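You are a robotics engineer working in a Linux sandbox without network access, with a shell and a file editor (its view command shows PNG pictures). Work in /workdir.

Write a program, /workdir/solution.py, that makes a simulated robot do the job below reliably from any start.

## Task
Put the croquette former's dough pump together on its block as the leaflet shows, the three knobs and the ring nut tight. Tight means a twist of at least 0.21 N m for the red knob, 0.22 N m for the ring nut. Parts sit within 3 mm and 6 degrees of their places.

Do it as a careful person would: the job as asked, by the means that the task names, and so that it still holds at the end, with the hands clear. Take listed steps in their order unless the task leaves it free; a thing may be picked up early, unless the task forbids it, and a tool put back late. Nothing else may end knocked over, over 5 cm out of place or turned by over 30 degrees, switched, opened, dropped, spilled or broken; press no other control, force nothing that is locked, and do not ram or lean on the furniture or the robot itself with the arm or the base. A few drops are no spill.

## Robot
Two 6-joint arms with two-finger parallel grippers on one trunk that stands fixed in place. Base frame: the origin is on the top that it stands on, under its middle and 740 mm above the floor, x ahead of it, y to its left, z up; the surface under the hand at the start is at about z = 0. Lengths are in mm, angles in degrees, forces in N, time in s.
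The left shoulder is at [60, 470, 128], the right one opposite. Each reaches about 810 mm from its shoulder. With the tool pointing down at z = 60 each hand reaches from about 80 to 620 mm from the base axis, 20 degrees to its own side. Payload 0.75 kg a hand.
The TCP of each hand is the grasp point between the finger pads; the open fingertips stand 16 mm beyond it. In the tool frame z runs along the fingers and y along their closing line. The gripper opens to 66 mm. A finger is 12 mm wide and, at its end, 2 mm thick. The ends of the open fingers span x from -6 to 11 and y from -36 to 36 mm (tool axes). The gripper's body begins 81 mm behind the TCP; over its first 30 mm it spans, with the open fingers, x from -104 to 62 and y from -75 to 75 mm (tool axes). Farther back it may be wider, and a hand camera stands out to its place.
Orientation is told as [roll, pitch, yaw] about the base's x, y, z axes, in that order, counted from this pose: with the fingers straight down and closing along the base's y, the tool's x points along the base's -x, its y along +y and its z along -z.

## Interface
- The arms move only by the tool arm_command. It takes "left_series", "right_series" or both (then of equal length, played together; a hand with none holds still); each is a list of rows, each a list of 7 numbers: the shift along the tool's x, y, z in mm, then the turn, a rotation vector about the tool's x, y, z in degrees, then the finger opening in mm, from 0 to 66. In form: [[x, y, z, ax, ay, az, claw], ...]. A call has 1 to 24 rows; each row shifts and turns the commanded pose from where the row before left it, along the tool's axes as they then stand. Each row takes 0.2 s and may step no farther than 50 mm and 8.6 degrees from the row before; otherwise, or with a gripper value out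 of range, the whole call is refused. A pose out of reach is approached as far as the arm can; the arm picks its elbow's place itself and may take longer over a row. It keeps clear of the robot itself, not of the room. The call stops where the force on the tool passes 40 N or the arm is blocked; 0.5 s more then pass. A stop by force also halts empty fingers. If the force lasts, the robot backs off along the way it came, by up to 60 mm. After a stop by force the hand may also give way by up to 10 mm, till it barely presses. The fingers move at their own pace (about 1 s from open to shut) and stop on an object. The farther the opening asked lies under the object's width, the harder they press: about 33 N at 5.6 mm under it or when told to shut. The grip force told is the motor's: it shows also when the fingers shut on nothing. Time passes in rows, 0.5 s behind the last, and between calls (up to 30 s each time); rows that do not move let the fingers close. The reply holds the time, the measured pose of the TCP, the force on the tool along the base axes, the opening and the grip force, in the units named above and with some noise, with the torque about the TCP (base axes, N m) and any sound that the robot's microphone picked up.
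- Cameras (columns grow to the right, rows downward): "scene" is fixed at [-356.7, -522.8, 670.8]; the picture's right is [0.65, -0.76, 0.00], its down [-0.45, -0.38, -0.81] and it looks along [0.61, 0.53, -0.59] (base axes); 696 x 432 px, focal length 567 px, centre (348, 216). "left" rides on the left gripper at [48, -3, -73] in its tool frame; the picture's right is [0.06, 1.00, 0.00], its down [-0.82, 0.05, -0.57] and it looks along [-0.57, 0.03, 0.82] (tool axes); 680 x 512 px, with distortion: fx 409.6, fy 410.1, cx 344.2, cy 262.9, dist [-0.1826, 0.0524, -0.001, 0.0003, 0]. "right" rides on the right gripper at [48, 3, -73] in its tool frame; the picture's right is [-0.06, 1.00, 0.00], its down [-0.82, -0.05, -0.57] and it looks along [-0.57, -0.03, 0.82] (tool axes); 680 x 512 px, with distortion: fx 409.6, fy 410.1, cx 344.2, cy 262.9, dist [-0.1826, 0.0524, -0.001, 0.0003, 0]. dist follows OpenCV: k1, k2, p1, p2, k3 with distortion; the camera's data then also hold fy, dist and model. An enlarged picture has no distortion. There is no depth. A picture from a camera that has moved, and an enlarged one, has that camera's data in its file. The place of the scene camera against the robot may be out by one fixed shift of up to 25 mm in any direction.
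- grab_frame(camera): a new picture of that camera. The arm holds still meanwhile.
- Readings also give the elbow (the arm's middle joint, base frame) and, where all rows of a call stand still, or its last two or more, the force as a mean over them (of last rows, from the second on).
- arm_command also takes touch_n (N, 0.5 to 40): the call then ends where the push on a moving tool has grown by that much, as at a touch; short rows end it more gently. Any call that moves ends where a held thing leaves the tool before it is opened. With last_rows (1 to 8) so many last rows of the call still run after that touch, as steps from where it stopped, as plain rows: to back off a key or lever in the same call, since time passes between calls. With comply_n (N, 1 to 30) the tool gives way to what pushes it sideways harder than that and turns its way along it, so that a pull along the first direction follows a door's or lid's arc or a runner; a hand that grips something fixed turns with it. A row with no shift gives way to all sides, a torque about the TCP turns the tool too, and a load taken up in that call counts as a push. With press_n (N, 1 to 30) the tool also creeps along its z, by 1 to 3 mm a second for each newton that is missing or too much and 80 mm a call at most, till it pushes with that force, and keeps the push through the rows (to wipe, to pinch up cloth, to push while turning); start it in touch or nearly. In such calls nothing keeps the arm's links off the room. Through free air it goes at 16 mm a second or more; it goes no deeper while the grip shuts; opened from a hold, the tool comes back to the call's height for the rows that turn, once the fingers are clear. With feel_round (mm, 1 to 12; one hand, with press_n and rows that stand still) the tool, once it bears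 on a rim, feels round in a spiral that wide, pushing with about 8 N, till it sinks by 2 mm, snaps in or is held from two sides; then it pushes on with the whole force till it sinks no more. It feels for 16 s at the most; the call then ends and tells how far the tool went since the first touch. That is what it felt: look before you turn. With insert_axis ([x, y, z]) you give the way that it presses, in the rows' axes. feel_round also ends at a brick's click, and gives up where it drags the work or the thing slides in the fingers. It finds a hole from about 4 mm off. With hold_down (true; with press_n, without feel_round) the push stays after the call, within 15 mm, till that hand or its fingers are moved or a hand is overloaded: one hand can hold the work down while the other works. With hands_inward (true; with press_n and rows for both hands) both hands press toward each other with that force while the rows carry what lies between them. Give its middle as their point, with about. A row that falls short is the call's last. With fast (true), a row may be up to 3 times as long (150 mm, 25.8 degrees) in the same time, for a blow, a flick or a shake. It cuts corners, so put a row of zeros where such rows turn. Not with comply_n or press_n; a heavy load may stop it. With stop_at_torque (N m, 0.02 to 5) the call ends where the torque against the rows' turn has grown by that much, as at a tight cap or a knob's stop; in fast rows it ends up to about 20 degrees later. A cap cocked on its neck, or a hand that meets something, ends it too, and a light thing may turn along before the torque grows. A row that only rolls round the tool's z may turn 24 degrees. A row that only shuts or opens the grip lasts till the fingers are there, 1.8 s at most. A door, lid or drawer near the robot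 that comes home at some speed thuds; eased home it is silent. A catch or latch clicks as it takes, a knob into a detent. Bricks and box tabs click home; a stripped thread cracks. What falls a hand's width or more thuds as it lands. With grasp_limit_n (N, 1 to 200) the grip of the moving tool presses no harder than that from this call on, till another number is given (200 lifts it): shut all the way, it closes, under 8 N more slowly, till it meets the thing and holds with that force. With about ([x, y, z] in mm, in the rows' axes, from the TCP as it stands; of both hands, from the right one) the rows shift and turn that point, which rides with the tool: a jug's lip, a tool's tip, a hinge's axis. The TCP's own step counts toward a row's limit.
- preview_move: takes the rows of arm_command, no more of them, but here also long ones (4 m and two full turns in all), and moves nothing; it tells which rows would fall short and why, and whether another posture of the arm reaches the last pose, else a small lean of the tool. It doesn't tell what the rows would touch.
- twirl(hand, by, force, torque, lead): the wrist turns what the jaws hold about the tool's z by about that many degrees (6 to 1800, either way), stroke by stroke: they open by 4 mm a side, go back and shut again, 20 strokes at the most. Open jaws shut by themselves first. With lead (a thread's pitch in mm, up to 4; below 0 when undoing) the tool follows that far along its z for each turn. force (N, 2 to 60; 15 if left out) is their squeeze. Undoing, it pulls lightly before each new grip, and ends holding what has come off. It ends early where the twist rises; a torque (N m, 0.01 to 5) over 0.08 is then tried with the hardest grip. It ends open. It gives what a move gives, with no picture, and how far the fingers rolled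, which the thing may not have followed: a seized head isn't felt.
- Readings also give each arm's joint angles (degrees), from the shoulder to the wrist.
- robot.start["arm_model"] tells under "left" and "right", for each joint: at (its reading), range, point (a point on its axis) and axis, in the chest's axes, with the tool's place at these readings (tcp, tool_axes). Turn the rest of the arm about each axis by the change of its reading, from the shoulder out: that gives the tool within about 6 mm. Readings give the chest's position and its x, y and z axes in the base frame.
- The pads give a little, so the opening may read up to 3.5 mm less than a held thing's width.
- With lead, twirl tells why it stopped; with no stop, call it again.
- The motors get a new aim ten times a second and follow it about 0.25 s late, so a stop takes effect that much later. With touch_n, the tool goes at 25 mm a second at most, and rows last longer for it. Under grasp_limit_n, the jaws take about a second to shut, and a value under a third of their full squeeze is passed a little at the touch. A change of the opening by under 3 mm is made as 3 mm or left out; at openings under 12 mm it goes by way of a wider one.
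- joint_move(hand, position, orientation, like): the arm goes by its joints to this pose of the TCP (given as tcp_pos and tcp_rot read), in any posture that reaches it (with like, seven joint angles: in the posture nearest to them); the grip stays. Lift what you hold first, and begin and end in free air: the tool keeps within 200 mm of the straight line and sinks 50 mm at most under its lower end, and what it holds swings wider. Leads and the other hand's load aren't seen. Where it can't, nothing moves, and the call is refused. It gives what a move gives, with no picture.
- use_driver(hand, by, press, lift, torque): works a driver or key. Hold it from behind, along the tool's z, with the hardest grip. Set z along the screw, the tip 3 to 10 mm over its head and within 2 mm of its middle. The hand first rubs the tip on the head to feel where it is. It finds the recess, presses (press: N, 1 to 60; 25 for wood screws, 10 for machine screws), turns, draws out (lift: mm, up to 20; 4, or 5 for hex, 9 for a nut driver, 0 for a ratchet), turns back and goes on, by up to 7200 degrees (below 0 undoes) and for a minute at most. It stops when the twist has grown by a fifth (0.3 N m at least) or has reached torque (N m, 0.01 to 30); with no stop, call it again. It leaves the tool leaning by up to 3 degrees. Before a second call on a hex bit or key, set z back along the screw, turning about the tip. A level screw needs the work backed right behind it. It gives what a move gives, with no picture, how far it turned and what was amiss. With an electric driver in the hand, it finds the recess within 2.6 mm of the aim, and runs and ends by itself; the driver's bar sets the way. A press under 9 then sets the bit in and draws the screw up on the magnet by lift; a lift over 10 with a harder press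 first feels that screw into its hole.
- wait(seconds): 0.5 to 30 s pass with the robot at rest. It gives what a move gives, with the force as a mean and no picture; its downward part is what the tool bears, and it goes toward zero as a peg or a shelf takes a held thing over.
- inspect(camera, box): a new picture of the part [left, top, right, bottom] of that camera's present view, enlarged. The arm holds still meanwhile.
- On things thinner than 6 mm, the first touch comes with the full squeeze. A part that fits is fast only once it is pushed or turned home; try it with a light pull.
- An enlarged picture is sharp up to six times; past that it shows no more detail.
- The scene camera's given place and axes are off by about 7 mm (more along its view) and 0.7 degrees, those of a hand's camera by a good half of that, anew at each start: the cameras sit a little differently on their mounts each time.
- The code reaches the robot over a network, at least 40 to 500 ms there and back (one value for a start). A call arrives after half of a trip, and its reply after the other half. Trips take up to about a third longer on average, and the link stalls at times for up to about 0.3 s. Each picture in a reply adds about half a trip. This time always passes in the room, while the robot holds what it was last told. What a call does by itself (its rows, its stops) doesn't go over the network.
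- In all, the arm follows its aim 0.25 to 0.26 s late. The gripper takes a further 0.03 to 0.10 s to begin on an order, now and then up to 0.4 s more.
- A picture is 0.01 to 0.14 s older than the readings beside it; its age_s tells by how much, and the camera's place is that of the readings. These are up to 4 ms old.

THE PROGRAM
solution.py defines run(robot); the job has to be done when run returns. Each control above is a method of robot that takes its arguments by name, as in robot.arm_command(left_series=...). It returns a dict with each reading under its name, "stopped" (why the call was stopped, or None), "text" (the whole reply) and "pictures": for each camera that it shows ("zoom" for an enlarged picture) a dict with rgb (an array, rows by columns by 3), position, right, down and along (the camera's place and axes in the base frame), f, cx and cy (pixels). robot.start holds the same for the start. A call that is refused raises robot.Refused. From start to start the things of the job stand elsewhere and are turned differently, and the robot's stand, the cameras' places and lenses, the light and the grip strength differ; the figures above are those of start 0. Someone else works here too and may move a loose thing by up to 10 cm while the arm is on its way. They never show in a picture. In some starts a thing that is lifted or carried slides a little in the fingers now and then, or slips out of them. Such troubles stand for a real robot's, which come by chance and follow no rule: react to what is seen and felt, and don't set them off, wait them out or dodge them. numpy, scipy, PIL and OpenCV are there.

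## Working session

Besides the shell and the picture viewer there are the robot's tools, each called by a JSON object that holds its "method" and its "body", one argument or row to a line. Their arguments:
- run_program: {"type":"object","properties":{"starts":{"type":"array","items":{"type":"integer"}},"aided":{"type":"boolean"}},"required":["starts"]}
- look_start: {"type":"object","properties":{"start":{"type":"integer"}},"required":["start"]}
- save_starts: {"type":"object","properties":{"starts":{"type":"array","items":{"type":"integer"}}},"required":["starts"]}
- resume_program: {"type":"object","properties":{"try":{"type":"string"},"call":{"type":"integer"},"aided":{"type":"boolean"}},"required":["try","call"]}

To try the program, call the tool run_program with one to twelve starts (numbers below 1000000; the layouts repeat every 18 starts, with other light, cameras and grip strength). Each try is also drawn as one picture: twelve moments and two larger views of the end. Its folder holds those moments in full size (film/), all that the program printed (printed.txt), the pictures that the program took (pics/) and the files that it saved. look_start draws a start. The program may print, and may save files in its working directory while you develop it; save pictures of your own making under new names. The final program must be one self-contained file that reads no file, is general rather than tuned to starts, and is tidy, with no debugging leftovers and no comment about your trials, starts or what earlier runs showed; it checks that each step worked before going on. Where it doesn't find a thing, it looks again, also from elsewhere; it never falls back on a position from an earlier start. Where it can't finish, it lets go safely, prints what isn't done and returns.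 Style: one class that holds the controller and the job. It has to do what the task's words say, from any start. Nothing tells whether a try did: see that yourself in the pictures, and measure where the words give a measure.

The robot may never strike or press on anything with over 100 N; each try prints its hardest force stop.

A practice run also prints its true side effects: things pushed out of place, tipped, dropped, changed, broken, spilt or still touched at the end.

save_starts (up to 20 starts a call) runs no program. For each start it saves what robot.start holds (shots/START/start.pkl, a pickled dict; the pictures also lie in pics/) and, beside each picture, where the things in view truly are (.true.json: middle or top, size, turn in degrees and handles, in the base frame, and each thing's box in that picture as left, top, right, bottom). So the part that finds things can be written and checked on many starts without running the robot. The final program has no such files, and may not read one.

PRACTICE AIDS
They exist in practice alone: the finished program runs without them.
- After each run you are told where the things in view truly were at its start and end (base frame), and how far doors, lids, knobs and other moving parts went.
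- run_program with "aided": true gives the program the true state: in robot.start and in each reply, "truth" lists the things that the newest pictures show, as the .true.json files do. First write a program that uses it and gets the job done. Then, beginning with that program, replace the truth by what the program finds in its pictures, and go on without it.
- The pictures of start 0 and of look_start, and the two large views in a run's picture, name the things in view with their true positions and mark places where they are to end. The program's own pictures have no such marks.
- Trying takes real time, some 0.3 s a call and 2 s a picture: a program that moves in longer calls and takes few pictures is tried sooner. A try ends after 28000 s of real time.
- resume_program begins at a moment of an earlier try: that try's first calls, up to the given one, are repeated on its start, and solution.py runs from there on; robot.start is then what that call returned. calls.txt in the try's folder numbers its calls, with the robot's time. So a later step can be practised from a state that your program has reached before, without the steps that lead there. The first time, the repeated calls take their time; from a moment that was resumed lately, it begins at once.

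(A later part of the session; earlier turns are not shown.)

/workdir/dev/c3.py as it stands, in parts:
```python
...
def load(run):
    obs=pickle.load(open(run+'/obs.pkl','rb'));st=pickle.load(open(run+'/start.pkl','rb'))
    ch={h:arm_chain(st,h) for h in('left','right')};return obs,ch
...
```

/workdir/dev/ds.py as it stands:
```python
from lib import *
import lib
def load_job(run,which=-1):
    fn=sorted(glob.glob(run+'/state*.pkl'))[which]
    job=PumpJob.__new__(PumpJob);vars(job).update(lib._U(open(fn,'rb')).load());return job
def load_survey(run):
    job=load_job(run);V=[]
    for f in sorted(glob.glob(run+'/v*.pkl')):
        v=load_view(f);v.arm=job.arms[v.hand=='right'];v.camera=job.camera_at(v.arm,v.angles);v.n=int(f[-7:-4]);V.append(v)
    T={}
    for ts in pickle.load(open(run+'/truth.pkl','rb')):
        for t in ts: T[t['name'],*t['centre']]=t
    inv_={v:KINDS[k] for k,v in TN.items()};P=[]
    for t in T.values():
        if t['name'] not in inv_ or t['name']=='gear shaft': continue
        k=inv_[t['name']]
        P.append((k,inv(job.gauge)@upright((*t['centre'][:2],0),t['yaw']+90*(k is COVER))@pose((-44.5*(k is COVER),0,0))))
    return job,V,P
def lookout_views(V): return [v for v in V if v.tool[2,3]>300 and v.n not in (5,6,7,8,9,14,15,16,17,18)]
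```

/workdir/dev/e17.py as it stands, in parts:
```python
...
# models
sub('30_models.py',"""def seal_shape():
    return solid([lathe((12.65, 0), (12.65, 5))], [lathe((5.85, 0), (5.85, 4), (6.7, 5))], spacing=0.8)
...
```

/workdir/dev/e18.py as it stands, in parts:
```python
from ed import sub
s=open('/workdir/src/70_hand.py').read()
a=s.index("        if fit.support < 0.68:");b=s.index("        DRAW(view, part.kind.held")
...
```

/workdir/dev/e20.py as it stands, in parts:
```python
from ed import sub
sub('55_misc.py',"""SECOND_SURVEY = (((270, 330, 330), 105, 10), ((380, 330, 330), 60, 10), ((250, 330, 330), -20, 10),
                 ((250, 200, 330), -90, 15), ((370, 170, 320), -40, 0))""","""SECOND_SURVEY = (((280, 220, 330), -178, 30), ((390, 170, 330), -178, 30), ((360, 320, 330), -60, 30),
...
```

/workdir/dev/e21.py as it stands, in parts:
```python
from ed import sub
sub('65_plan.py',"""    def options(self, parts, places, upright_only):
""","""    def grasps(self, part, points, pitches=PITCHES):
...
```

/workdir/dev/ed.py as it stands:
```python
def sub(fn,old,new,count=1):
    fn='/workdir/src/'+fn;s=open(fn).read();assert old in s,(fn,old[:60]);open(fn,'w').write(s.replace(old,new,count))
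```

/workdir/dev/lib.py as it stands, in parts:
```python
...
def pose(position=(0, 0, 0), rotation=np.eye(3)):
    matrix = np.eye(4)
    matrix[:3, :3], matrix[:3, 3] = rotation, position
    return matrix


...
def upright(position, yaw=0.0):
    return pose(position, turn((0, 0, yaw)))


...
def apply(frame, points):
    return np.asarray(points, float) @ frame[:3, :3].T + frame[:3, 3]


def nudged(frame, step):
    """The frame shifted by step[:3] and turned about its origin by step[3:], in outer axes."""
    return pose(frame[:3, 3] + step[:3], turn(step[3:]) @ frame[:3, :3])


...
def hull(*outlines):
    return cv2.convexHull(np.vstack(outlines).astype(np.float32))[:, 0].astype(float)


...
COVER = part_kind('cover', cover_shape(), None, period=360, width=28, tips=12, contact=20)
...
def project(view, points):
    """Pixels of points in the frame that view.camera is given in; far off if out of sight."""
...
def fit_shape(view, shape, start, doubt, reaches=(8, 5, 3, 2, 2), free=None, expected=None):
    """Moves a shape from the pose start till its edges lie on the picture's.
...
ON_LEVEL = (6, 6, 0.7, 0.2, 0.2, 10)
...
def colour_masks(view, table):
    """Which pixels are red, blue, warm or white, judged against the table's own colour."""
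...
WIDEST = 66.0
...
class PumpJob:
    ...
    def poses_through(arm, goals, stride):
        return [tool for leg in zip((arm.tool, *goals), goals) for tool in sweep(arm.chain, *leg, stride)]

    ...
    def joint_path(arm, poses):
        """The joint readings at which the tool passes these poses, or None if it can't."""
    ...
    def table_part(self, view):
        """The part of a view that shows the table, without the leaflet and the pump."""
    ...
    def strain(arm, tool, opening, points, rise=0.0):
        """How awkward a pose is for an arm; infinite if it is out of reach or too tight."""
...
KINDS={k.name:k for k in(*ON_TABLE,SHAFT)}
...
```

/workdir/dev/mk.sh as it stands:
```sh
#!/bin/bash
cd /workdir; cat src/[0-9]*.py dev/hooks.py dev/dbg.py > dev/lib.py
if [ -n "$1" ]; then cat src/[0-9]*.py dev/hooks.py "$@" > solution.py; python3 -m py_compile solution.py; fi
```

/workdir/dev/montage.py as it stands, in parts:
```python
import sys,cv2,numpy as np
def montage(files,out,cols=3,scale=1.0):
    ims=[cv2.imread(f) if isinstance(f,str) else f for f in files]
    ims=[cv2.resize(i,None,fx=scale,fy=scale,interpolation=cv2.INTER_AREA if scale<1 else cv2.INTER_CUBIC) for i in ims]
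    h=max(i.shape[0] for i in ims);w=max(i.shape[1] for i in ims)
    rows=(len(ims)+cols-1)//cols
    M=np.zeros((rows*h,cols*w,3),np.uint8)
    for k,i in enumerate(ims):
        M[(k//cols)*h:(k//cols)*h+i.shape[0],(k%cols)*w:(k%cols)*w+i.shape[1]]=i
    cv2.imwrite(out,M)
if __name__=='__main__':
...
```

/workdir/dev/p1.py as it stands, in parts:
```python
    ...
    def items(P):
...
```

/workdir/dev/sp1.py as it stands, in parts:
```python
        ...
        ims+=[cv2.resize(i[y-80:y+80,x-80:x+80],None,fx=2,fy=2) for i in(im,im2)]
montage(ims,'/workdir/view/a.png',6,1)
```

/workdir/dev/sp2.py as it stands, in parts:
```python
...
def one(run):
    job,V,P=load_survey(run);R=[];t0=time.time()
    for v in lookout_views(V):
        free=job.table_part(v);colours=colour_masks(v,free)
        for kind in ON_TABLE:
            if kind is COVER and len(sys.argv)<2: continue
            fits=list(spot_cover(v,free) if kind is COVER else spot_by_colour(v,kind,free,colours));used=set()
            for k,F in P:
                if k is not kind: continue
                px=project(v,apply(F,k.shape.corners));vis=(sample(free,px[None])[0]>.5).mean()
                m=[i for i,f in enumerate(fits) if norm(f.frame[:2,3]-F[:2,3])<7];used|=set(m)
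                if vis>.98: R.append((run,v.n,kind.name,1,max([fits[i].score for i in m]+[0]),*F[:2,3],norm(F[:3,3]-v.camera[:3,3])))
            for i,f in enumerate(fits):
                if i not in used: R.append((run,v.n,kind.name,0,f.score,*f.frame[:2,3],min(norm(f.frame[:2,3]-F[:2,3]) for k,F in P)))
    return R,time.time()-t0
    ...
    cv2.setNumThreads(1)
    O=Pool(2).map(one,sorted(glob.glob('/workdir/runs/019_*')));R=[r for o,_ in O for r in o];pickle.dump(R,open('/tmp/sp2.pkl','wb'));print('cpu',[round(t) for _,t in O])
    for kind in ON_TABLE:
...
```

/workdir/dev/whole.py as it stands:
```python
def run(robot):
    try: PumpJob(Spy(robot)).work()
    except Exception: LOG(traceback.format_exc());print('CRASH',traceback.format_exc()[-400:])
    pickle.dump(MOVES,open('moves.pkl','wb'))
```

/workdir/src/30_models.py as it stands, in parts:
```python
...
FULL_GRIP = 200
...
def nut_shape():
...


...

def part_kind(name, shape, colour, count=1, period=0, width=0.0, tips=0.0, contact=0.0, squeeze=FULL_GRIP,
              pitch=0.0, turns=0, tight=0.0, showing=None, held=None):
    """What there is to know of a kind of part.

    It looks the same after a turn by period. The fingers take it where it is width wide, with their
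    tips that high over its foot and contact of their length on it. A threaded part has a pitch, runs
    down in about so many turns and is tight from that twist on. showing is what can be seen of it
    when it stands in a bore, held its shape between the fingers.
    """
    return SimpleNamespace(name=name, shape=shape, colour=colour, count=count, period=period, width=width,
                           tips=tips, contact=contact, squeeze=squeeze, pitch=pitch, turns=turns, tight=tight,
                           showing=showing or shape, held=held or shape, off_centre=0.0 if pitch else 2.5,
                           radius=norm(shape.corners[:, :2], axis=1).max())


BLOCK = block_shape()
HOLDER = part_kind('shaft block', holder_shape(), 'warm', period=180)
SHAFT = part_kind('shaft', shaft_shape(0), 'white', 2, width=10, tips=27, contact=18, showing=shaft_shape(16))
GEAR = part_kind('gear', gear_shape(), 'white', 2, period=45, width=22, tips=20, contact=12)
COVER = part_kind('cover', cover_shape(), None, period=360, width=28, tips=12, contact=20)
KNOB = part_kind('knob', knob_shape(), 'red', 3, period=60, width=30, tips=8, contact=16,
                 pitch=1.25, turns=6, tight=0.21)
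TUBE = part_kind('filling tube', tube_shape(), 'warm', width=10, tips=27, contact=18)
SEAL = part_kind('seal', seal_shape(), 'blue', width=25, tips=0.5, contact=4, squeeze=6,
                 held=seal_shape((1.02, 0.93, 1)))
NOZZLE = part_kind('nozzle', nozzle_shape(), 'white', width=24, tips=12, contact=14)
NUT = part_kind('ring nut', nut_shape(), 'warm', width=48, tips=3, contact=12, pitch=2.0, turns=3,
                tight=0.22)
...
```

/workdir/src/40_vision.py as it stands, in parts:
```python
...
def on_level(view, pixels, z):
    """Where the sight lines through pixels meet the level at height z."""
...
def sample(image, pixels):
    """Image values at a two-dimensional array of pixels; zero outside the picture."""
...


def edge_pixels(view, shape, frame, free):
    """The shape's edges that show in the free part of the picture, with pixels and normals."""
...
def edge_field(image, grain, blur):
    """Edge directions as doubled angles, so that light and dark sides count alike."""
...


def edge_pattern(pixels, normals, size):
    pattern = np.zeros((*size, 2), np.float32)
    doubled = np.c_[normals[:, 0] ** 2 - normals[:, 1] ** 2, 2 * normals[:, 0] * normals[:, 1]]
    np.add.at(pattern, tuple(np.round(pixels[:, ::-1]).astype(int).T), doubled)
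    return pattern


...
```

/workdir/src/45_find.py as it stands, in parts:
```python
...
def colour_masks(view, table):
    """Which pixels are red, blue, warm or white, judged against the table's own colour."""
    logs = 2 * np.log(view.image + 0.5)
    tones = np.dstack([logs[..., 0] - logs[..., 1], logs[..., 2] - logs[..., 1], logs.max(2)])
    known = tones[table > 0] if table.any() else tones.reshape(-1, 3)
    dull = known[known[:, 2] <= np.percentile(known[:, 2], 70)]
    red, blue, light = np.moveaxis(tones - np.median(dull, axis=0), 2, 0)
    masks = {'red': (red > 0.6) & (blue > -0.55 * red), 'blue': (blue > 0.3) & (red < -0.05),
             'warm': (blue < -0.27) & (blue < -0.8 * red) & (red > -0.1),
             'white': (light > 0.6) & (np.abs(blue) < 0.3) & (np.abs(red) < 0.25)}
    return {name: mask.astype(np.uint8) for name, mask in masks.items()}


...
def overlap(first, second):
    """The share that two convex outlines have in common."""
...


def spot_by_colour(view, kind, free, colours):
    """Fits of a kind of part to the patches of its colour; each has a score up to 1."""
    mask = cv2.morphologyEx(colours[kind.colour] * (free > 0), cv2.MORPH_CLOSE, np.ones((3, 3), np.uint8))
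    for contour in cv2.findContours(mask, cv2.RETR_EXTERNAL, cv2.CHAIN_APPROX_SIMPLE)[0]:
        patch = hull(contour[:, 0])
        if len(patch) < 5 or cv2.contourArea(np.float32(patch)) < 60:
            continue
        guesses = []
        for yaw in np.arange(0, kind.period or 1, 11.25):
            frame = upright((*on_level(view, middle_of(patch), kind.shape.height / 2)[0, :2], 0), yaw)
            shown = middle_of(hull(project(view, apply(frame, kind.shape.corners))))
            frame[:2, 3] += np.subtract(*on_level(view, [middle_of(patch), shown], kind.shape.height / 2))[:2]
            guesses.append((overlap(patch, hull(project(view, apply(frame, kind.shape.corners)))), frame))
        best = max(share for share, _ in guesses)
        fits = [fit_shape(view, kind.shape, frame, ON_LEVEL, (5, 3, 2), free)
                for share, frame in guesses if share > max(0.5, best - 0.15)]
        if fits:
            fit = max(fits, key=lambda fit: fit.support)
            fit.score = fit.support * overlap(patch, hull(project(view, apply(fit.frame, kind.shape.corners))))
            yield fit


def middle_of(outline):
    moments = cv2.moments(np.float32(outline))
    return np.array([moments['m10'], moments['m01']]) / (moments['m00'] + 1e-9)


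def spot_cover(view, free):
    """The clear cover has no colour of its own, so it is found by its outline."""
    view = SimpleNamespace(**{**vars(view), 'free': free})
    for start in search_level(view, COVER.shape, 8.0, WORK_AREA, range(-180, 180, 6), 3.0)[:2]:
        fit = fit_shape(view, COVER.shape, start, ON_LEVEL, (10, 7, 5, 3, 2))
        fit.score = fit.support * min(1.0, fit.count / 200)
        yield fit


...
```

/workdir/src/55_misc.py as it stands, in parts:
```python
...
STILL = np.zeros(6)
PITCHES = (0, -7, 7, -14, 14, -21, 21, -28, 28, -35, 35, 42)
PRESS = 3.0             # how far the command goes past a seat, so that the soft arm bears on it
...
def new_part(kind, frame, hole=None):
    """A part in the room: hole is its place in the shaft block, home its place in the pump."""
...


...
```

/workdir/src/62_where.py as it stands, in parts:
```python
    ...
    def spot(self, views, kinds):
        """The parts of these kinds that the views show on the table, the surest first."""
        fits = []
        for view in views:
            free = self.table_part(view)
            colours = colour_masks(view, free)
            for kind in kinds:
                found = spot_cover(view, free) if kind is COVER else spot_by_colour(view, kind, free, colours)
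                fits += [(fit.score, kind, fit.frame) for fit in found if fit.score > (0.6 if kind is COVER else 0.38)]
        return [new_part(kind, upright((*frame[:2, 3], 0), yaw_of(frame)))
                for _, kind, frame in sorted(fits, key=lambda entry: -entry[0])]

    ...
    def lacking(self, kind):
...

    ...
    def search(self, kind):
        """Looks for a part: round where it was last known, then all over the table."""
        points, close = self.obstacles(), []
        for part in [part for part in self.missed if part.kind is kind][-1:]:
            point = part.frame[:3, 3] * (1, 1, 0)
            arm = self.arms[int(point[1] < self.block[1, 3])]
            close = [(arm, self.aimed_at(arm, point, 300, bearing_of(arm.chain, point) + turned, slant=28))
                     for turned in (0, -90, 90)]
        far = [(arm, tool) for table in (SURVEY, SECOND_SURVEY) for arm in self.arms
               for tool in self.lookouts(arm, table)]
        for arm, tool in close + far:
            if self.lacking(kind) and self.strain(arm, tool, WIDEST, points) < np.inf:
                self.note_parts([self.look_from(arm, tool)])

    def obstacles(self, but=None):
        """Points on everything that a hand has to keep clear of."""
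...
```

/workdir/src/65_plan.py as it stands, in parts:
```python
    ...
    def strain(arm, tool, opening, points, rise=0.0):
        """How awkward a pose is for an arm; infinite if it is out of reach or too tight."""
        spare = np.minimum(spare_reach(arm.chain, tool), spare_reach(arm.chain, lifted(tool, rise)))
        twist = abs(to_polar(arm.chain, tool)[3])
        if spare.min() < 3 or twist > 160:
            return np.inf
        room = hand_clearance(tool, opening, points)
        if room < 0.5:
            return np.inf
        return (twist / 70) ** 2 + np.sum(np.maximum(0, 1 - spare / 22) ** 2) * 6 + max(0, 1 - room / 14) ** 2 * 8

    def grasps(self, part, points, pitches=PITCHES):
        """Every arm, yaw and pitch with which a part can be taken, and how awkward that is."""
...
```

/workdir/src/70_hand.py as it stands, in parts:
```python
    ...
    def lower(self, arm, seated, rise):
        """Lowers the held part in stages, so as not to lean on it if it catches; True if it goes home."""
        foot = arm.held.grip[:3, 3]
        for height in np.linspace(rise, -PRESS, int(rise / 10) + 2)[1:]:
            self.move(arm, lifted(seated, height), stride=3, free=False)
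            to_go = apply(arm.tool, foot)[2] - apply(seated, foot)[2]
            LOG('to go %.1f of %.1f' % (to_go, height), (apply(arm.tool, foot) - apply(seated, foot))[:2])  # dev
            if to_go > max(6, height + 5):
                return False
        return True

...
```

```bash
cd /workdir/dev; cat > sp3.py <<'E'
from ds import *
from montage import montage
lib.LOG=lambda *a:None
R=pickle.load(open('/tmp/sp2.pkl','rb'));name,true,lo,hi=sys.argv[1],int(sys.argv[2]),float(sys.argv[3]),float(sys.argv[4]);step=int(sys.argv[5]) if len(sys.argv)>5 else 1
ims=[];cache={}
for r in [r for r in R if (r[2] in name.split(',')) and r[3]==true and lo<=r[4]<hi][::step][:18]:
    if r[0] not in cache: cache={r[0]:load_survey(r[0])}
    job,V,P=cache[r[0]];v=V[r[1]-1];kind=KINDS[r[2]];free=job.table_part(v);m=colour_masks(v,free)
    F=min((F for k,F in P if k is kind),key=lambda F:norm(F[:2,3]-r[5:7]))
    h=int(max(40,kind.radius*1.3*410/norm(v.camera[:3,3]-(*r[5:7],0))));x,y=np.clip(project(v,np.array([*r[5:7],12.])).astype(int),h,[680-h,512-h])
    im=v.rgb[...,::-1].copy();im2=im//2
    for k,c in(('white',(255,255,255)),('warm',(0,200,255)),('red',(0,0,255)),('blue',(255,0,0))): im2[(m[k]*free)>0]=c
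    f=fit_shape(v,kind.shape,F,ON_LEVEL,(3,2,2),free)
    a,b=[cv2.resize(i[y-h:y+h,x-h:x+h],(160,160),interpolation=cv2.INTER_CUBIC) for i in(im,im2)]
    cv2.putText(a,'%s/%d %.2f s%.2f'%(r[0].split('start')[1],r[1],r[4],f.support),(2,12),0,.4,(0,255,0));ims.append(np.hstack([a,b]))
montage(ims,'/workdir/view/a.png',5,1)
E
python3 sp3.py gear 1 0 .38 2; cp ../view/a.png ../view/b.png; python3 sp3.py "shaft block,knob,ring nut" 1 0 .38
```

```text
(no output)
```

View /workdir/view/b.png

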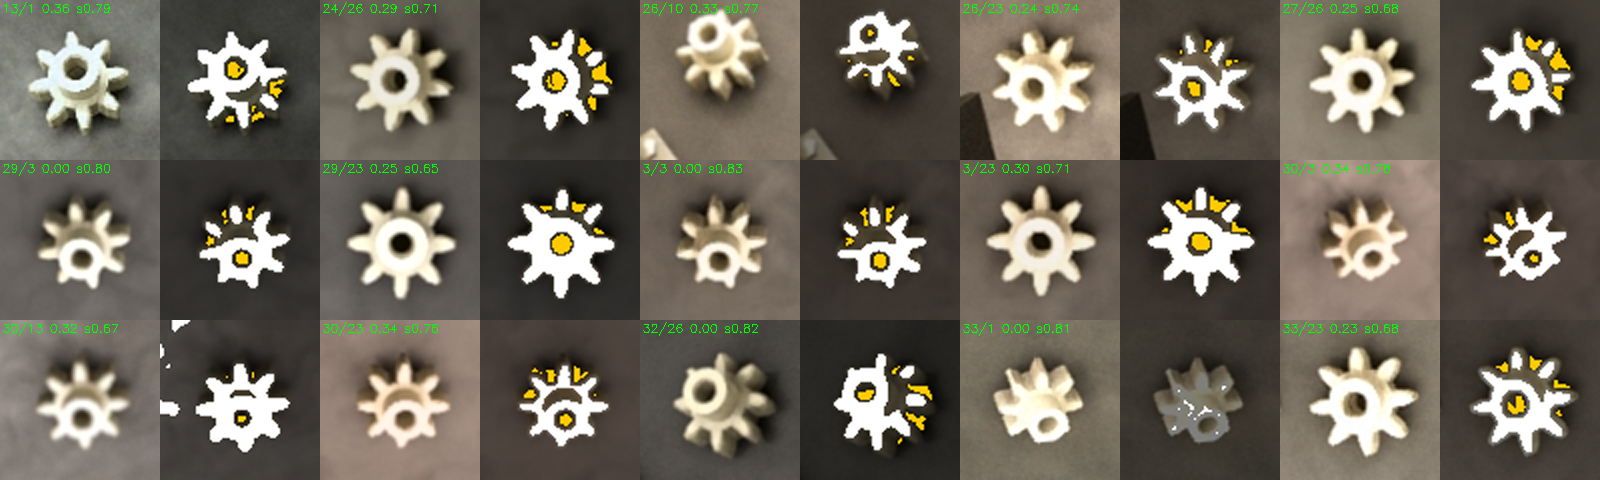

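View /workdir/view/a.png

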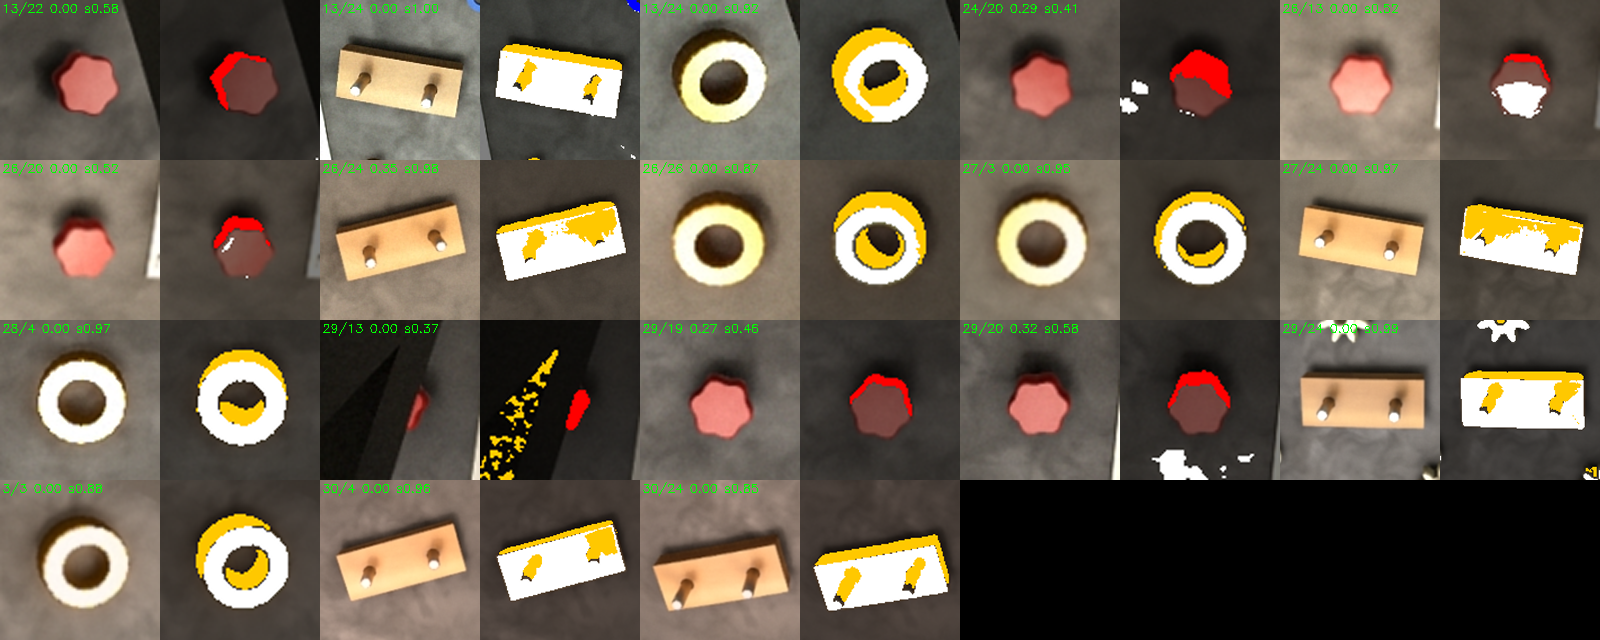

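```bash
cd /workdir/dev; python3 - <<'E'
from ed import sub
s=open('../src/45_find.py').read()
a=s.index('def spot_by_colour');b=s.index('def middle_of')
new='''def patches_of(colours, name):
    """Outlines of the patches of a colour, also along with what glare or shade has given another."""
    for mask, gap in ((colours[name], 3), (colours[name] | colours['white'] | colours['warm'], 5)):
        mask = cv2.morphologyEx(mask, cv2.MORPH_CLOSE, np.ones((gap, gap), np.uint8))
        for contour in cv2.findContours(mask, cv2.RETR_EXTERNAL, cv2.CHAIN_APPROX_SIMPLE)[0]:
            area, (left, top, width, height) = cv2.contourArea(contour), cv2.boundingRect(contour)
            if area > 25 and colours[name][top:top + height, left:left + width].sum() > 0.08 * area:
                yield hull(contour[:, 0])


def silhouette(view, shape, frame):
    return hull(project(view, apply(frame, shape.corners)))


def slid(view, frame, height, start, end):
    """The frame, moved along the table as its point at that height goes from one pixel to another."""
    return nudged(frame, np.r_[np.subtract(*on_level(view, [end, start], height)), 0, 0, 0])


def snap_to_edges(view, field, shape, frame, reach):
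    """Slides a shape by up to reach pixels to where it meets most edges; gives how well, and the pose."""
    _, pixels, normals = edge_pixels(view, shape, frame, view.free)
    if len(pixels) < 12:
        return 0.0, frame
    shifts = np.mgrid[-reach:reach + 1:1.5, -reach:reach + 1:1.5].reshape(2, -1).T
    match = (sample(field, pixels + shifts[:, None]) * doubled(normals)).sum(2).mean(1)
    return match.max(), slid(view, frame, shape.height / 2, pixels.mean(0), pixels.mean(0) + shifts[match.argmax()])


def spot_by_colour(view, kind, field, colours):
    """Fits of a kind of part to the patches of its colour; each has a score up to 1."""
    shape = kind.shape
    for patch in patches_of(colours, kind.colour):
        middle, guesses = middle_of(patch), []
        for yaw in np.arange(0, kind.period or 1, 11.25):
            frame = upright((*on_level(view, middle, shape.height / 2)[0, :2], 0), yaw)
            frame = slid(view, frame, shape.height / 2, middle_of(silhouette(view, shape, frame)), middle)
            guesses.append((overlap(patch, silhouette(view, shape, frame)), frame))
        best = max(share for share, _ in guesses)
        starts = [snap_to_edges(view, field, shape, frame, 9) for share, frame in guesses
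                  if share > max(0.4, best - 0.15)]
        if starts:
            fit = fit_shape(view, shape, max(starts, key=lambda start: start[0])[1], ON_LEVEL, (4, 3, 2, 2))
            fit.score = fit.support * overlap(patch, silhouette(view, shape, fit.frame))
            yield fit


'''
s=s[:a]+new+s[b:]
s=s.replace('''def spot_cover(view, free):
    """The clear cover has no colour of its own, so it is found by its outline."""
    view = SimpleNamespace(**{**vars(view), 'free': free})
''','''def spot_cover(view):
    """The clear cover has no colour of its own, so it is found by its outline."""
''')
s=s.replace("masks = {'red': (red > 0.6) & (blue > -0.55 * red)","masks = {'red': (red > 0.3) & (blue > -0.4 * red)")
s=s.replace("return {name: mask.astype(np.uint8) for name, mask in masks.items()}","return {name: np.uint8(mask & (table > 0)) for name, mask in masks.items()}")
open('../src/45_find.py','w').write(s)
sub('40_vision.py','''def edge_pattern(pixels, normals, size):
    pattern = np.zeros((*size, 2), np.float32)
    doubled = np.c_[normals[:, 0] ** 2 - normals[:, 1] ** 2, 2 * normals[:, 0] * normals[:, 1]]
    np.add.at(pattern, tuple(np.round(pixels[:, ::-1]).astype(int).T), doubled)''','''def doubled(normals):
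    return np.c_[normals[:, 0] ** 2 - normals[:, 1] ** 2, 2 * normals[:, 0] * normals[:, 1]]


def edge_pattern(pixels, normals, size):
    pattern = np.zeros((*size, 2), np.float32)
    np.add.at(pattern, tuple(np.round(pixels[:, ::-1]).astype(int).T), doubled(normals))''')
sub('62_where.py','''            free = self.table_part(view)
            colours = colour_masks(view, free)
            for kind in kinds:
                found = spot_cover(view, free) if kind is COVER else spot_by_colour(view, kind, free, colours)
''','''            view = SimpleNamespace(**{**vars(view), 'free': self.table_part(view)})
            colours, field = colour_masks(view, view.free), edge_field(view.image, 2 * view.grain, 0.8)
            for kind in kinds:
                found = spot_cover(view) if kind is COVER else spot_by_colour(view, kind, field, colours)
''')
E
bash mk.sh
sed -i 's/free=job.table_part(v);colours=colour_masks(v,free)/free=v.free=job.table_part(v);colours=colour_masks(v,free);field=edge_field(v.image,2*v.grain,.8)/; s/spot_cover(v,free)/spot_cover(v)/; s/spot_by_colour(v,kind,free,colours)/spot_by_colour(v,kind,field,colours)/' sp2.py
OMP_NUM_THREADS=1 python3 sp2.py
```

```text
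cpu [9, 7, 8, 9, 8, 9, 10, 10, 9, 8, 7, 8]
shaft block   41 true pct [0.43 0.44 0.55 0.68 0.83 0.92] <.38: 0  false 37 [0.56 0.56 0.52 0.52 0.46 0.45 0.44 0.39]
gear          106 true pct [0.   0.52 0.55 0.57 0.61 0.66] <.38: 2  false 233 [0.41 0.41 0.37 0.37 0.36 0.36 0.34 0.34]
knob          183 true pct [0.   0.57 0.62 0.66 0.69 0.72] <.38: 1  false 2 [0.26 0.1 ]
filling tube  59 true pct [0.61 0.61 0.63 0.66 0.7  0.74] <.38: 0  false 152 [0.43 0.38 0.34 0.29 0.29 0.28 0.28 0.28]
seal          65 true pct [0.72 0.74 0.75 0.78 0.83 0.87] <.38: 0  false 0 []
nozzle        50 true pct [0.59 0.6  0.64 0.67 0.73 0.76] <.38: 0  false 388 [0.4  0.39 0.38 0.38 0.36 0.35 0.35 0.35]
ring nut      64 true pct [0.76 0.78 0.79 0.8  0.82 0.86] <.38: 0  false 213 [0.51 0.51 0.51 0.48 0.46 0.45 0.44 0.43]
```

```bash
cd /workdir/dev; python3 sp3.py "shaft block,gear,ring nut,filling tube" 0 .42 1; cp ../view/a.png ../view/b.png; python3 sp3.py "shaft block,knob,gear" 1 0 .53; python3 - <<'E'
import cv2,numpy as np
a=cv2.imread('../view/a.png');b=cv2.imread('../view/b.png');w=max(a.shape[1],b.shape[1])
cv2.imwrite('../view/a.png',np.vstack([np.pad(i,((0,6),(0,w-i.shape[1]),(0,0))) for i in (b,a)]))
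E
```

```text
(no output)
```

View /workdir/view/a.png

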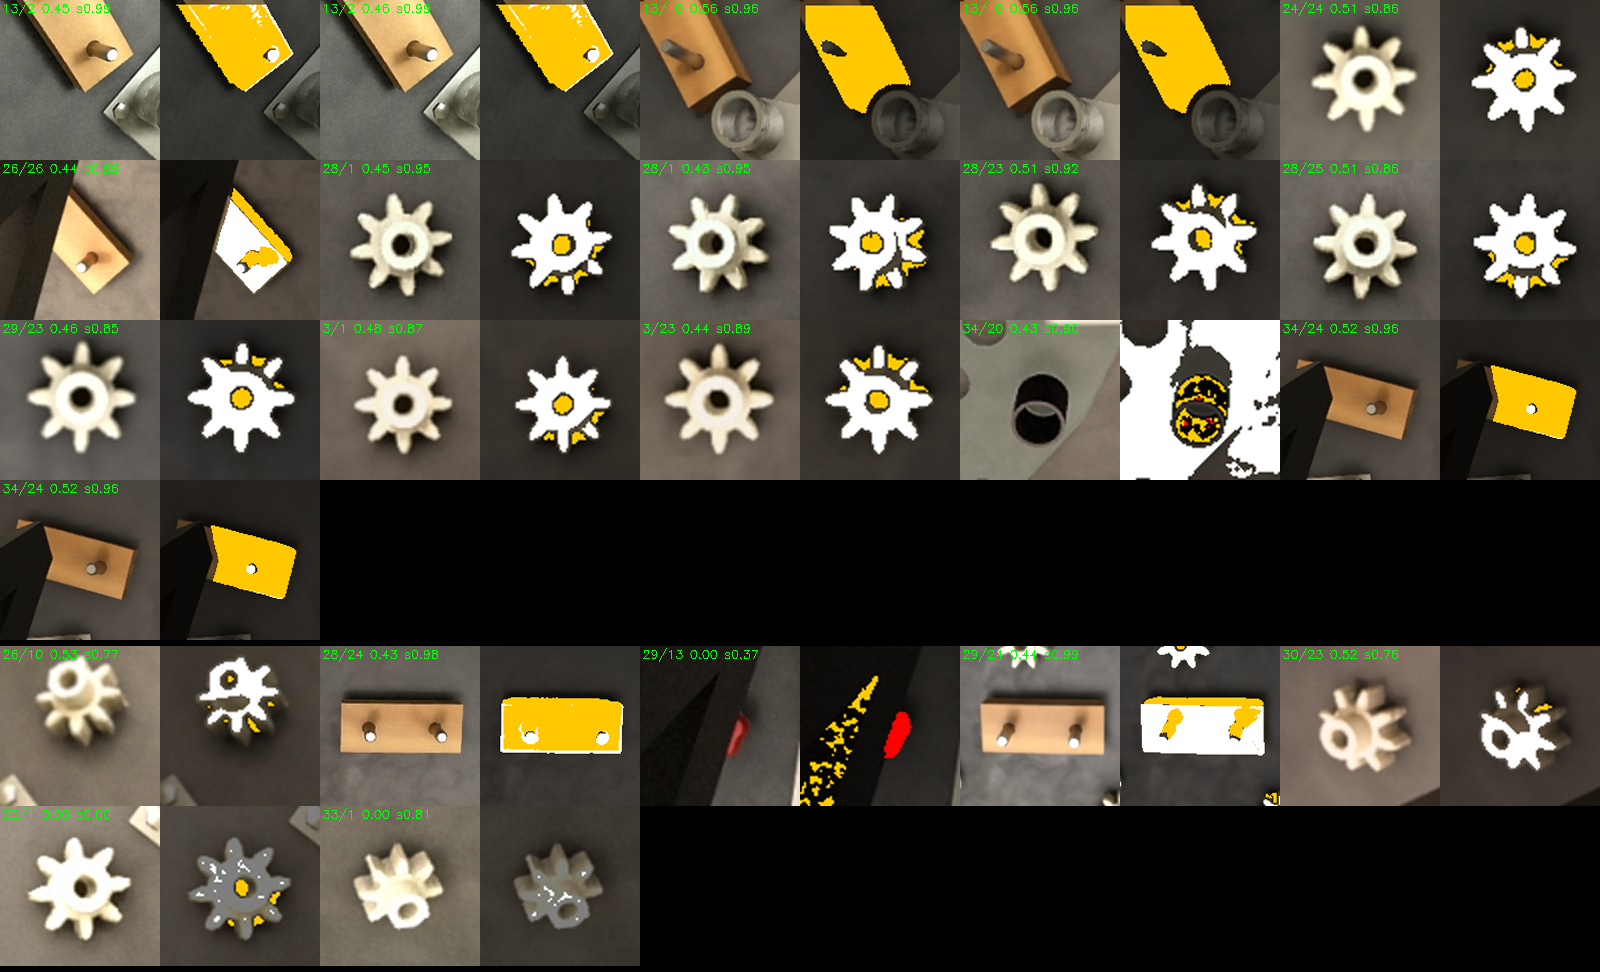

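```bash
cd /workdir/dev; python3 - <<'E'
from ed import sub
sub('45_find.py',"(light > 0.6)","(light > 0.48)")
E
bash mk.sh; OMP_NUM_THREADS=1 python3 sp2.py cover
```

```text
cpu [23, 19, 22, 22, 20, 20, 21, 27, 21, 19, 19, 19]
shaft block   41 true pct [0.43 0.43 0.48 0.72 0.82 0.91] <.38: 0  false 38 [0.56 0.56 0.52 0.52 0.46 0.45 0.45 0.39]
gear          106 true pct [0.   0.56 0.59 0.61 0.64 0.68] <.38: 1  false 338 [0.39 0.39 0.37 0.36 0.36 0.35 0.35 0.34]
cover         45 true pct [0.77 0.8  0.82 0.83 0.89 0.92] <.38: 0  false 247 [0.38 0.31 0.31 0.31 0.29 0.28 0.28 0.28]
knob          183 true pct [0.   0.57 0.61 0.66 0.69 0.72] <.38: 1  false 2 [0.26 0.1 ]
filling tube  59 true pct [0.61 0.61 0.63 0.66 0.7  0.74] <.38: 0  false 139 [0.43 0.37 0.36 0.29 0.28 0.27 0.27 0.27]
seal          65 true pct [0.72 0.74 0.75 0.78 0.83 0.87] <.38: 0  false 0 []
nozzle        50 true pct [0.59 0.67 0.69 0.73 0.77 0.8 ] <.38: 0  false 562 [0.36 0.36 0.36 0.35 0.35 0.35 0.35 0.35]
ring nut      64 true pct [0.53 0.76 0.79 0.8  0.82 0.86] <.38: 0  false 205 [0.5  0.5  0.49 0.48 0.48 0.45 0.44 0.44]
```

```bash
cd /workdir/dev; python3 - <<'E'
from ed import sub
sub('45_find.py',"np.arange(0, kind.period or 1, 11.25)","np.arange(0, kind.period or 1, 280 / kind.radius)")
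sub('30_models.py','''def part_kind(name, shape, colour, count=1, period=0, width=0.0, tips=0.0, contact=0.0, squeeze=FULL_GRIP,
              pitch=0.0, turns=0, tight=0.0, showing=None, held=None):''','''def part_kind(name, shape, colour, count=1, period=0, sure=0.47, width=0.0, tips=0.0, contact=0.0,
              squeeze=FULL_GRIP, pitch=0.0, turns=0, tight=0.0, showing=None, held=None):''')
sub('30_models.py','''    It looks the same after a turn by period. The fingers''','''    It looks the same after a turn by period, and counts as found from a score of sure on. The fingers''')
sub('30_models.py','count=count, period=period, width=width,','count=count, period=period, sure=sure, width=width,')
sub('30_models.py',"'warm', period=180)","'warm', period=180, sure=0.58)")
sub('30_models.py',"None, period=360,","None, period=360, sure=0.58,")
sub('30_models.py',"nut_shape(), 'warm',","nut_shape(), 'warm', sure=0.58,")
sub('30_models.py',"width=24, tips=12, contact=14)","width=24, tips=14, contact=12)")
sub('62_where.py',"fits += [(fit.score, kind, fit.frame) for fit in found if fit.score > (0.6 if kind is COVER else 0.38)]","fits += [(fit.score / kind.sure, kind, fit.frame) for fit in found if fit.score > kind.sure]")
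sub('55_misc.py',"-35, 35, 42)","-35, 35, -42, 42, -49, 49, 56)")
sub('65_plan.py',"np.sum(np.maximum(0, 1 - spare / 22) ** 2) * 6","np.maximum(0, 1 - spare / (42, 22)) ** 2 @ (10, 6)")
sub('70_hand.py',"if to_go > max(6, height + 5):","if to_go > max(6, height + 5) and abs(arm.force[2]) > 2.5:")
E
bash mk.sh; grep -h "CAUGHT" -B2 ../runs/01[678]_*/out.txt | grep -v "^--" | cut -c1-200 | head -30
cat > reach1.py <<'E'
from ds import *
job=load_job('/workdir/runs/019_start26');job.parts=[];job.leaflet=None
pts=job.obstacles()
xs=range(-60,161,20)
for y in range(-380,1,30):
    out=[]
    for kind in (GEAR,KNOB,SEAL,NUT,TUBE):
        row=''
        for x in xs:
            if np.hypot(x,y)<48+kind.radius or np.hypot(x-60,y+470)<100+kind.radius: row+=' #';continue
            g=next(job.grasps(new_part(kind,upright((x,y,0))),pts),None)
            row+=' .' if g is None else '%2d'%(g[2]//7)
        out.append(row)
    print('%4d'%y,' | '.join(out))
E
python3 reach1.py
```

```text
[381 724s] push right [356.19 -73.94 100.15] err [ 0.15  0.26  5.99  0.41 -0.2   0.02] F [1.2, 2.0, 10.6] w 23.9
[381 724s] to go 12.2 of 6.2 [0.24 0.43]
[381 724s] CAUGHT
[408 768s] push right [357.2  -73.35 127.44] err [ 1.49  1.07  8.12  0.96 -0.87 -0.08] F [0.8, 1.1, 13.0] w 22.4
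[408 768s] to go 41.1 of 33.0 [1.93 1.57]
[408 768s] CAUGHT
[367 701s] push left [346.92 -75.19 101.11] err [-0.21  1.34  7.18 -0.25 -0.05  0.  ] F [-2.4  2.7 -2.7] w 8.4
[367 701s] to go 12.8 of 5.7 [-0.18  1.16]
[367 701s] CAUGHT
[374 711s] push left [346.76 -76.91 106.46] err [ 0.36 -1.03  5.83 -0.42 -0.16 -0.14] F [ 1.8 -2.1  0.6] w 8.4
[374 711s] to go 20.1 of 14.3 [ 0.49 -1.34]
[374 711s] CAUGHT
-380  . . # # # # # # # # # 0 |  . . . # # # # # # # 3 2 |  . . . # # # # # # # 3 2 |  . . # # # # # # # # # 2 |  . . . # # # # # # #-1 0
-350  . . .-6-6 # # # 1 0 0 0 |  . . . . .-5 6 3 2 2-1 0 |  . . . . .-5 4 3 3 2 0 0 |  . . . . . # # # 3 2 1 0 |  . . 7-6-6 4-3-2-1 0 0 0
-320  . . 6-5-4-3-2-1-1 0 0 0 |  . .-6-5-4-3-2-1-1 0 0 0 |  . .-6-5-4-3-2-1-1 0 0 0 |  . .-6-5-4-4-2-2-1 0 0 0 |  . . 6-5-4-3-2 1-1 0 0 0
-290  .-7-6-5-4-3 2-2-1 0 0 0 |  . .-6-5-4-3-2-2-1 0 0 0 |  . .-6-5-4-3 2-2-1 0 0 0 |  . .-6-5-4-3-2-2-1 0 0 0 |  .-7-6-5-4-3 2-2-1 0 0 0
-260  .-7-6-5 4 3-3-2-1 0 0 0 |  . .-6-5-4-4-3-2-1 0 0 0 |  . .-6-5-4 3-3-2-1 0 0 0 |  . .-6-5-4-4-3-2-1 0 0 0 |  . 7-6-5 4 3-3-2-1 0 0 0
-230  . . 6 5-5-4-3-2 1-1 0 0 |  . . .-6-5-4-3-2-2-1 0 0 |  . . . 5-5-4-3-2 1-1 0 0 |  . . .-6-5-4-3-2-2-1 0 0 |  . .-7-6-5-4-3-2 1-1 0 0
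-200  . .-7-6-5-4 3 2-2-1 0 0 |  . . .-6-5-4-3-3-2-1 0 0 |  . . .-6-5-4-3 2-2-1 0 0 |  . . .-6-5-4-3-3-2-1 0 0 |  . .-7-6-5-4 3-3-2-1 0 0
-170  . . . 6 5 4-4-3-2-1-1 0 |  . . . 6 5-5-4-3-2-1-1 0 |  . . .-6-5 4-4-3-2-1-1 0 |  . . .-6-5-5-4-3-2-1-1 0 |  . . 7 6 5 4-4-3-2 1-1 0
-140  . . .-7-6-5-4-3 2-2-1 0 |  . . . .-6-5-4-3 2-2-1 0 |  . . . .-6-5-4-3 2-2-1 0 |  . . . .-6-5-4-3-2-2-1 0 |  . . .-7-6-5-4-3 2-2-1 0
-110  . . .-7-6-5 4 3-3-2-1 0 |  . . . .-6-5-4-4-3-2-1 0 |  . . . .-6-5-4 3-3-2-1 0 |  . . . .-6-5-4-4-3-2-1 0 |  . . . 7-6-5 4 3-3-2-1 0
 -80  . . . . 6 5-5-4-3-2 1-1 |  . . . . .-6-5-4-3-2-2-1 |  . . . . . 5-5-4-3-2 1-1 |  . . . . .-6-5-4-3-2-2-1 |  . . . .-7-6-5-4-3-2 1-1
 -50  . # # # # #-5-4 3-3-2-1 |  . . # # #-6-5-4-3-3-2-1 |  . . # # #-6-5-4-3 2-2-1 |  . # # # # #-5-4-3-3-2-1 |  . . # # #-6-5-4 3-3-2-1
 -20  # # # # # # # 4-4-3-2 1 |  # # # # # # #-5-4-3-2-1 |  . # # # # #-5 4-4-3-2-1 |  # # # # # # #-5-4-3-2-1 |  . # # # # # 5-5-4-3-2 1
```

```bash
cd /workdir/dev; python3 - <<'E'
from ed import sub
sub('70_hand.py',"abs(arm.force[2]) > 2.5:","arm.force[2] > 3:")
sub('62_where.py','''            if self.lacking(kind) and self.strain(arm, tool, WIDEST, points) < np.inf:''','''            if (self.lacking(kind) and self.strain(arm, tool, WIDEST, points) < np.inf
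                    and self.joint_path(arm, self.poses_through(arm, [tool], 60))):''')
E
bash mk.sh dev/whole.py; cd ..; (python3 dev/fake3.py 0 1 2 3 4 5 6 7 > /tmp/f1.txt 2>&1 &  python3 dev/fake3.py 8 10 11 12 13 14 16 17 > /tmp/f2.txt 2>&1; wait); cat /tmp/f1.txt /tmp/f2.txt | sed 's/   */ /g' | cut -c1-420
```

```text
start 0 (307, 50) []: shaft r 1.5 -7 ; shaft r 2.8 -14 ; gear r 2.0 -7 ; gear r 5.6 -21 ; cover l 2.8 0 ; knob l 0.0 0 ; knob l 0.0 0 ; knob l 0.0 0 ; filling tube l 3.3 -14 ; seal r 7.1 -7 ; nozzle r 5.1 -14 ; ring nut r 5.3 21 RELAY [ 160. -180.]; ring nut r 0.8 0 ;The pump is put together.
 t 632 cpu 9
start 1 (307, 50) []: shaft r 1.5 -7 ; shaft r 2.8 -14 ; gear r 2.0 -7 ; gear r 4.5 -14 ; cover l 2.2 -7 ; knob l 0.0 0 ; knob r 0.0 0 ; knob l 0.0 0 ; filling tube r 2.4 0 ; seal r 6.4 0 ; nozzle r 8.7 7 ; ring nut r 0.8 0 ;The pump is put together.
 t 604 cpu 8
start 2 (307, 3) []: shaft r 1.0 0 ; shaft r 1.3 0 ; gear r 1.7 0 ; gear l 2.2 -7 ; cover l 3.1 0 ; knob l 0.0 0 ; knob r 0.0 0 ; knob l 0.7 0 ; filling tube r 1.0 0 ; seal r 8.9 7 ; nozzle r 3.8 -14 ; ring nut r 0.8 0 ;The pump is put together.
 t 615 cpu 9
start 3 (257, 50) []: shaft r 1.0 0 ; shaft r 1.7 -7 ; gear r 1.8 0 ; gear r 2.8 -7 ; cover l 1.8 0 ; knob l 0.0 0 ; knob l 0.1 0 ; knob l 0.4 0 ; filling tube l 1.4 -7 ; seal r 7.0 -7 ; nozzle r 2.0 0 ; ring nut r 3.0 14 RELAY [ 160. -140.]; ring nut r 2.3 0 ;The pump is put together.
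 t 612 cpu 10
start 4 (307, 3) []: shaft r 1.0 0 ; shaft r 1.3 0 ; gear r 1.7 0 ; gear r 1.9 -7 ; cover l 0.9 0 ; knob l 0.0 0 ; knob l 1.0 0 ; knob l 12.2 0 ; filling tube r 2.6 -14 ; seal r 6.6 0 ; nozzle r 2.0 0 ; ring nut r 0.9 0 ;The pump is put together.
 t 585 cpu 9
start 5 (307, 3) []: shaft r 1.0 0 ; shaft r 1.3 0 ; gear l 1.7 0 ; gear r 1.9 0 ; cover l 0.3 0 ; knob l 0.0 0 ; knob l 2.0 0 ; knob r 6.9 0 ; filling tube l 4.9 -21 ; seal r 6.9 -7 ; nozzle r 2.2 0 ; ring nut r 0.9 0 ;The pump is put together.
 t 608 cpu 9
start 6 (257, 0) []: shaft r 0.9 0 ; shaft r 1.0 0 ; gear r 1.8 0 ; gear r 6.4 -21 ; cover l 1.9 7 ; knob l 0.0 0 ; knob l 0.0 0 ; knob l 5.8 0 ; filling tube r 5.0 -21 ; seal r 9.1 -14 ; nozzle r 2.0 0 ; ring nut r 1.6 0 ;The pump is put together.
 t 583 cpu 9
start 7 (257, 50) []: seal r 7.9 21 RELAY [ 280. -140.]; shaft r 1.0 0 ; shaft r 1.7 -7 ; gear r 2.2 -7 ; gear r 3.8 -14 ; cover l 0.5 0 ; knob l 0.0 0 ; knob r 0.0 0 ; knob l 0.0 0 ; filling tube r 2.6 -14 ; seal r 6.5 0 ; nozzle r 2.0 0 ; ring nut r 0.8 0 ;The pump is put together.
 t 614 cpu 10
start 8 (307, 3) []: shaft r 1.0 0 ; shaft r 1.2 0 ; gear r 2.1 -7 ; gear r 2.8 7 ; cover l 0.2 0 ; knob l 0.0 0 ; knob r 0.4 0 ; knob l 0.7 0 ; filling tube r 1.0 0 ; seal r 6.4 0 ; nozzle l 6.6 -21 ; ring nut r 0.8 0 ;The pump is put together.
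 t 608 cpu 8
start 10 (307, 3) []: shaft r 1.0 0 ; shaft r 1.3 0 ; gear r 1.7 0 ; gear r 2.4 -7 ; cover l 8.4 -28 ; knob l 0.0 0 ; knob l 0.7 0 ; knob r 3.6 14 RELAY [ 200. -180.]; knob r 0.0 0 ; filling tube r 1.0 0 ; seal r 8.6 -14 ; nozzle r 2.0 0 ; ring nut r 1.8 0 ;The pump is put together.
 t 616 cpu 9
start 11 (307, 3) []: nozzle r 3.9 0 RELAY [ 160. -180.]; shaft r 1.1 0 ; shaft r 1.3 0 ; gear r 1.7 0 ; gear r 1.9 -7 ; cover l 2.1 0 ; knob l 0.0 0 ; knob l 1.6 0 ; knob l 8.9 -21 RELAY [440. -60.]; knob r 0.7 0 ; filling tube r 9.7 -28 ; seal l 12.4 -21 ; nozzle r 2.0 0 ; ring nut r 0.9 0 ;The pump is put together.
 t 655 cpu 11
start 12 (257, 0) []: shaft r 1.0 0 ; shaft r 6.8 0 ; gear l 2.7 7 ; gear r 9.5 -28 ; cover l 0.4 0 ; knob l 0.0 0 ; knob l 0.0 0 ; knob l 5.4 0 ; filling tube r 1.0 0 ; seal r 6.4 0 ; nozzle l 7.1 -21 ; ring nut r 0.8 0 ;The pump is put together.
 t 604 cpu 10
start 13 (257, 50) []: shaft r 1.0 0 ; shaft r 1.7 -7 ; gear l 2.8 -7 ; gear r 10.9 -28 ; cover l 19.5 42 ; knob l 0.0 0 ; knob l 0.0 0 ; knob l 1.3 0 ; filling tube r 1.0 0 ; seal r 6.4 0 ; nozzle r 2.0 0 ; ring nut r 0.8 0 ;The pump is put together.
 t 591 cpu 9
start 14 (257, 0) []: shaft r 0.9 0 ; shaft r 1.0 0 ; gear r 1.7 0 ; gear r 1.7 0 ; cover l 2.9 0 ; knob l 0.0 0 ; knob r 0.0 0 ; knob l 0.6 0 ; filling tube r 1.0 0 ; seal r 6.4 0 ; nozzle r 2.0 0 ; ring nut r 0.9 0 ;The pump is put together.
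 t 604 cpu 9
start 16 (257, 0) []: shaft r 1.0 0 ; shaft r 1.5 -7 ; gear r 1.7 0 ; gear r 1.7 0 ; cover l 0.4 0 ; knob l 0.0 0 ; knob l 7.2 0 ; knob l 15.2 21 RELAY [400. -20.]; knob r 0.4 0 ; filling tube l 3.4 -14 ; seal l 8.4 -14 ; nozzle r 2.0 0 ; ring nut r 0.8 0 ;The pump is put together.
 t 618 cpu 10
start 17 (307, 50) []: shaft r 1.5 -7 ; shaft r 2.9 -14 ; gear r 2.1 -7 ; gear l 3.2 -14 ; cover l 2.9 0 ; knob l 0.0 0 ; knob l 0.0 0 ; knob l 3.6 -14 RELAY [ 240. -100.]; knob r 0.0 0 ; filling tube l 2.6 -14 ; seal l 12.1 -21 ; nozzle r 2.1 0 ; ring nut r 0.9 0 ;The pump is put together.
 t 615 cpu 11
```

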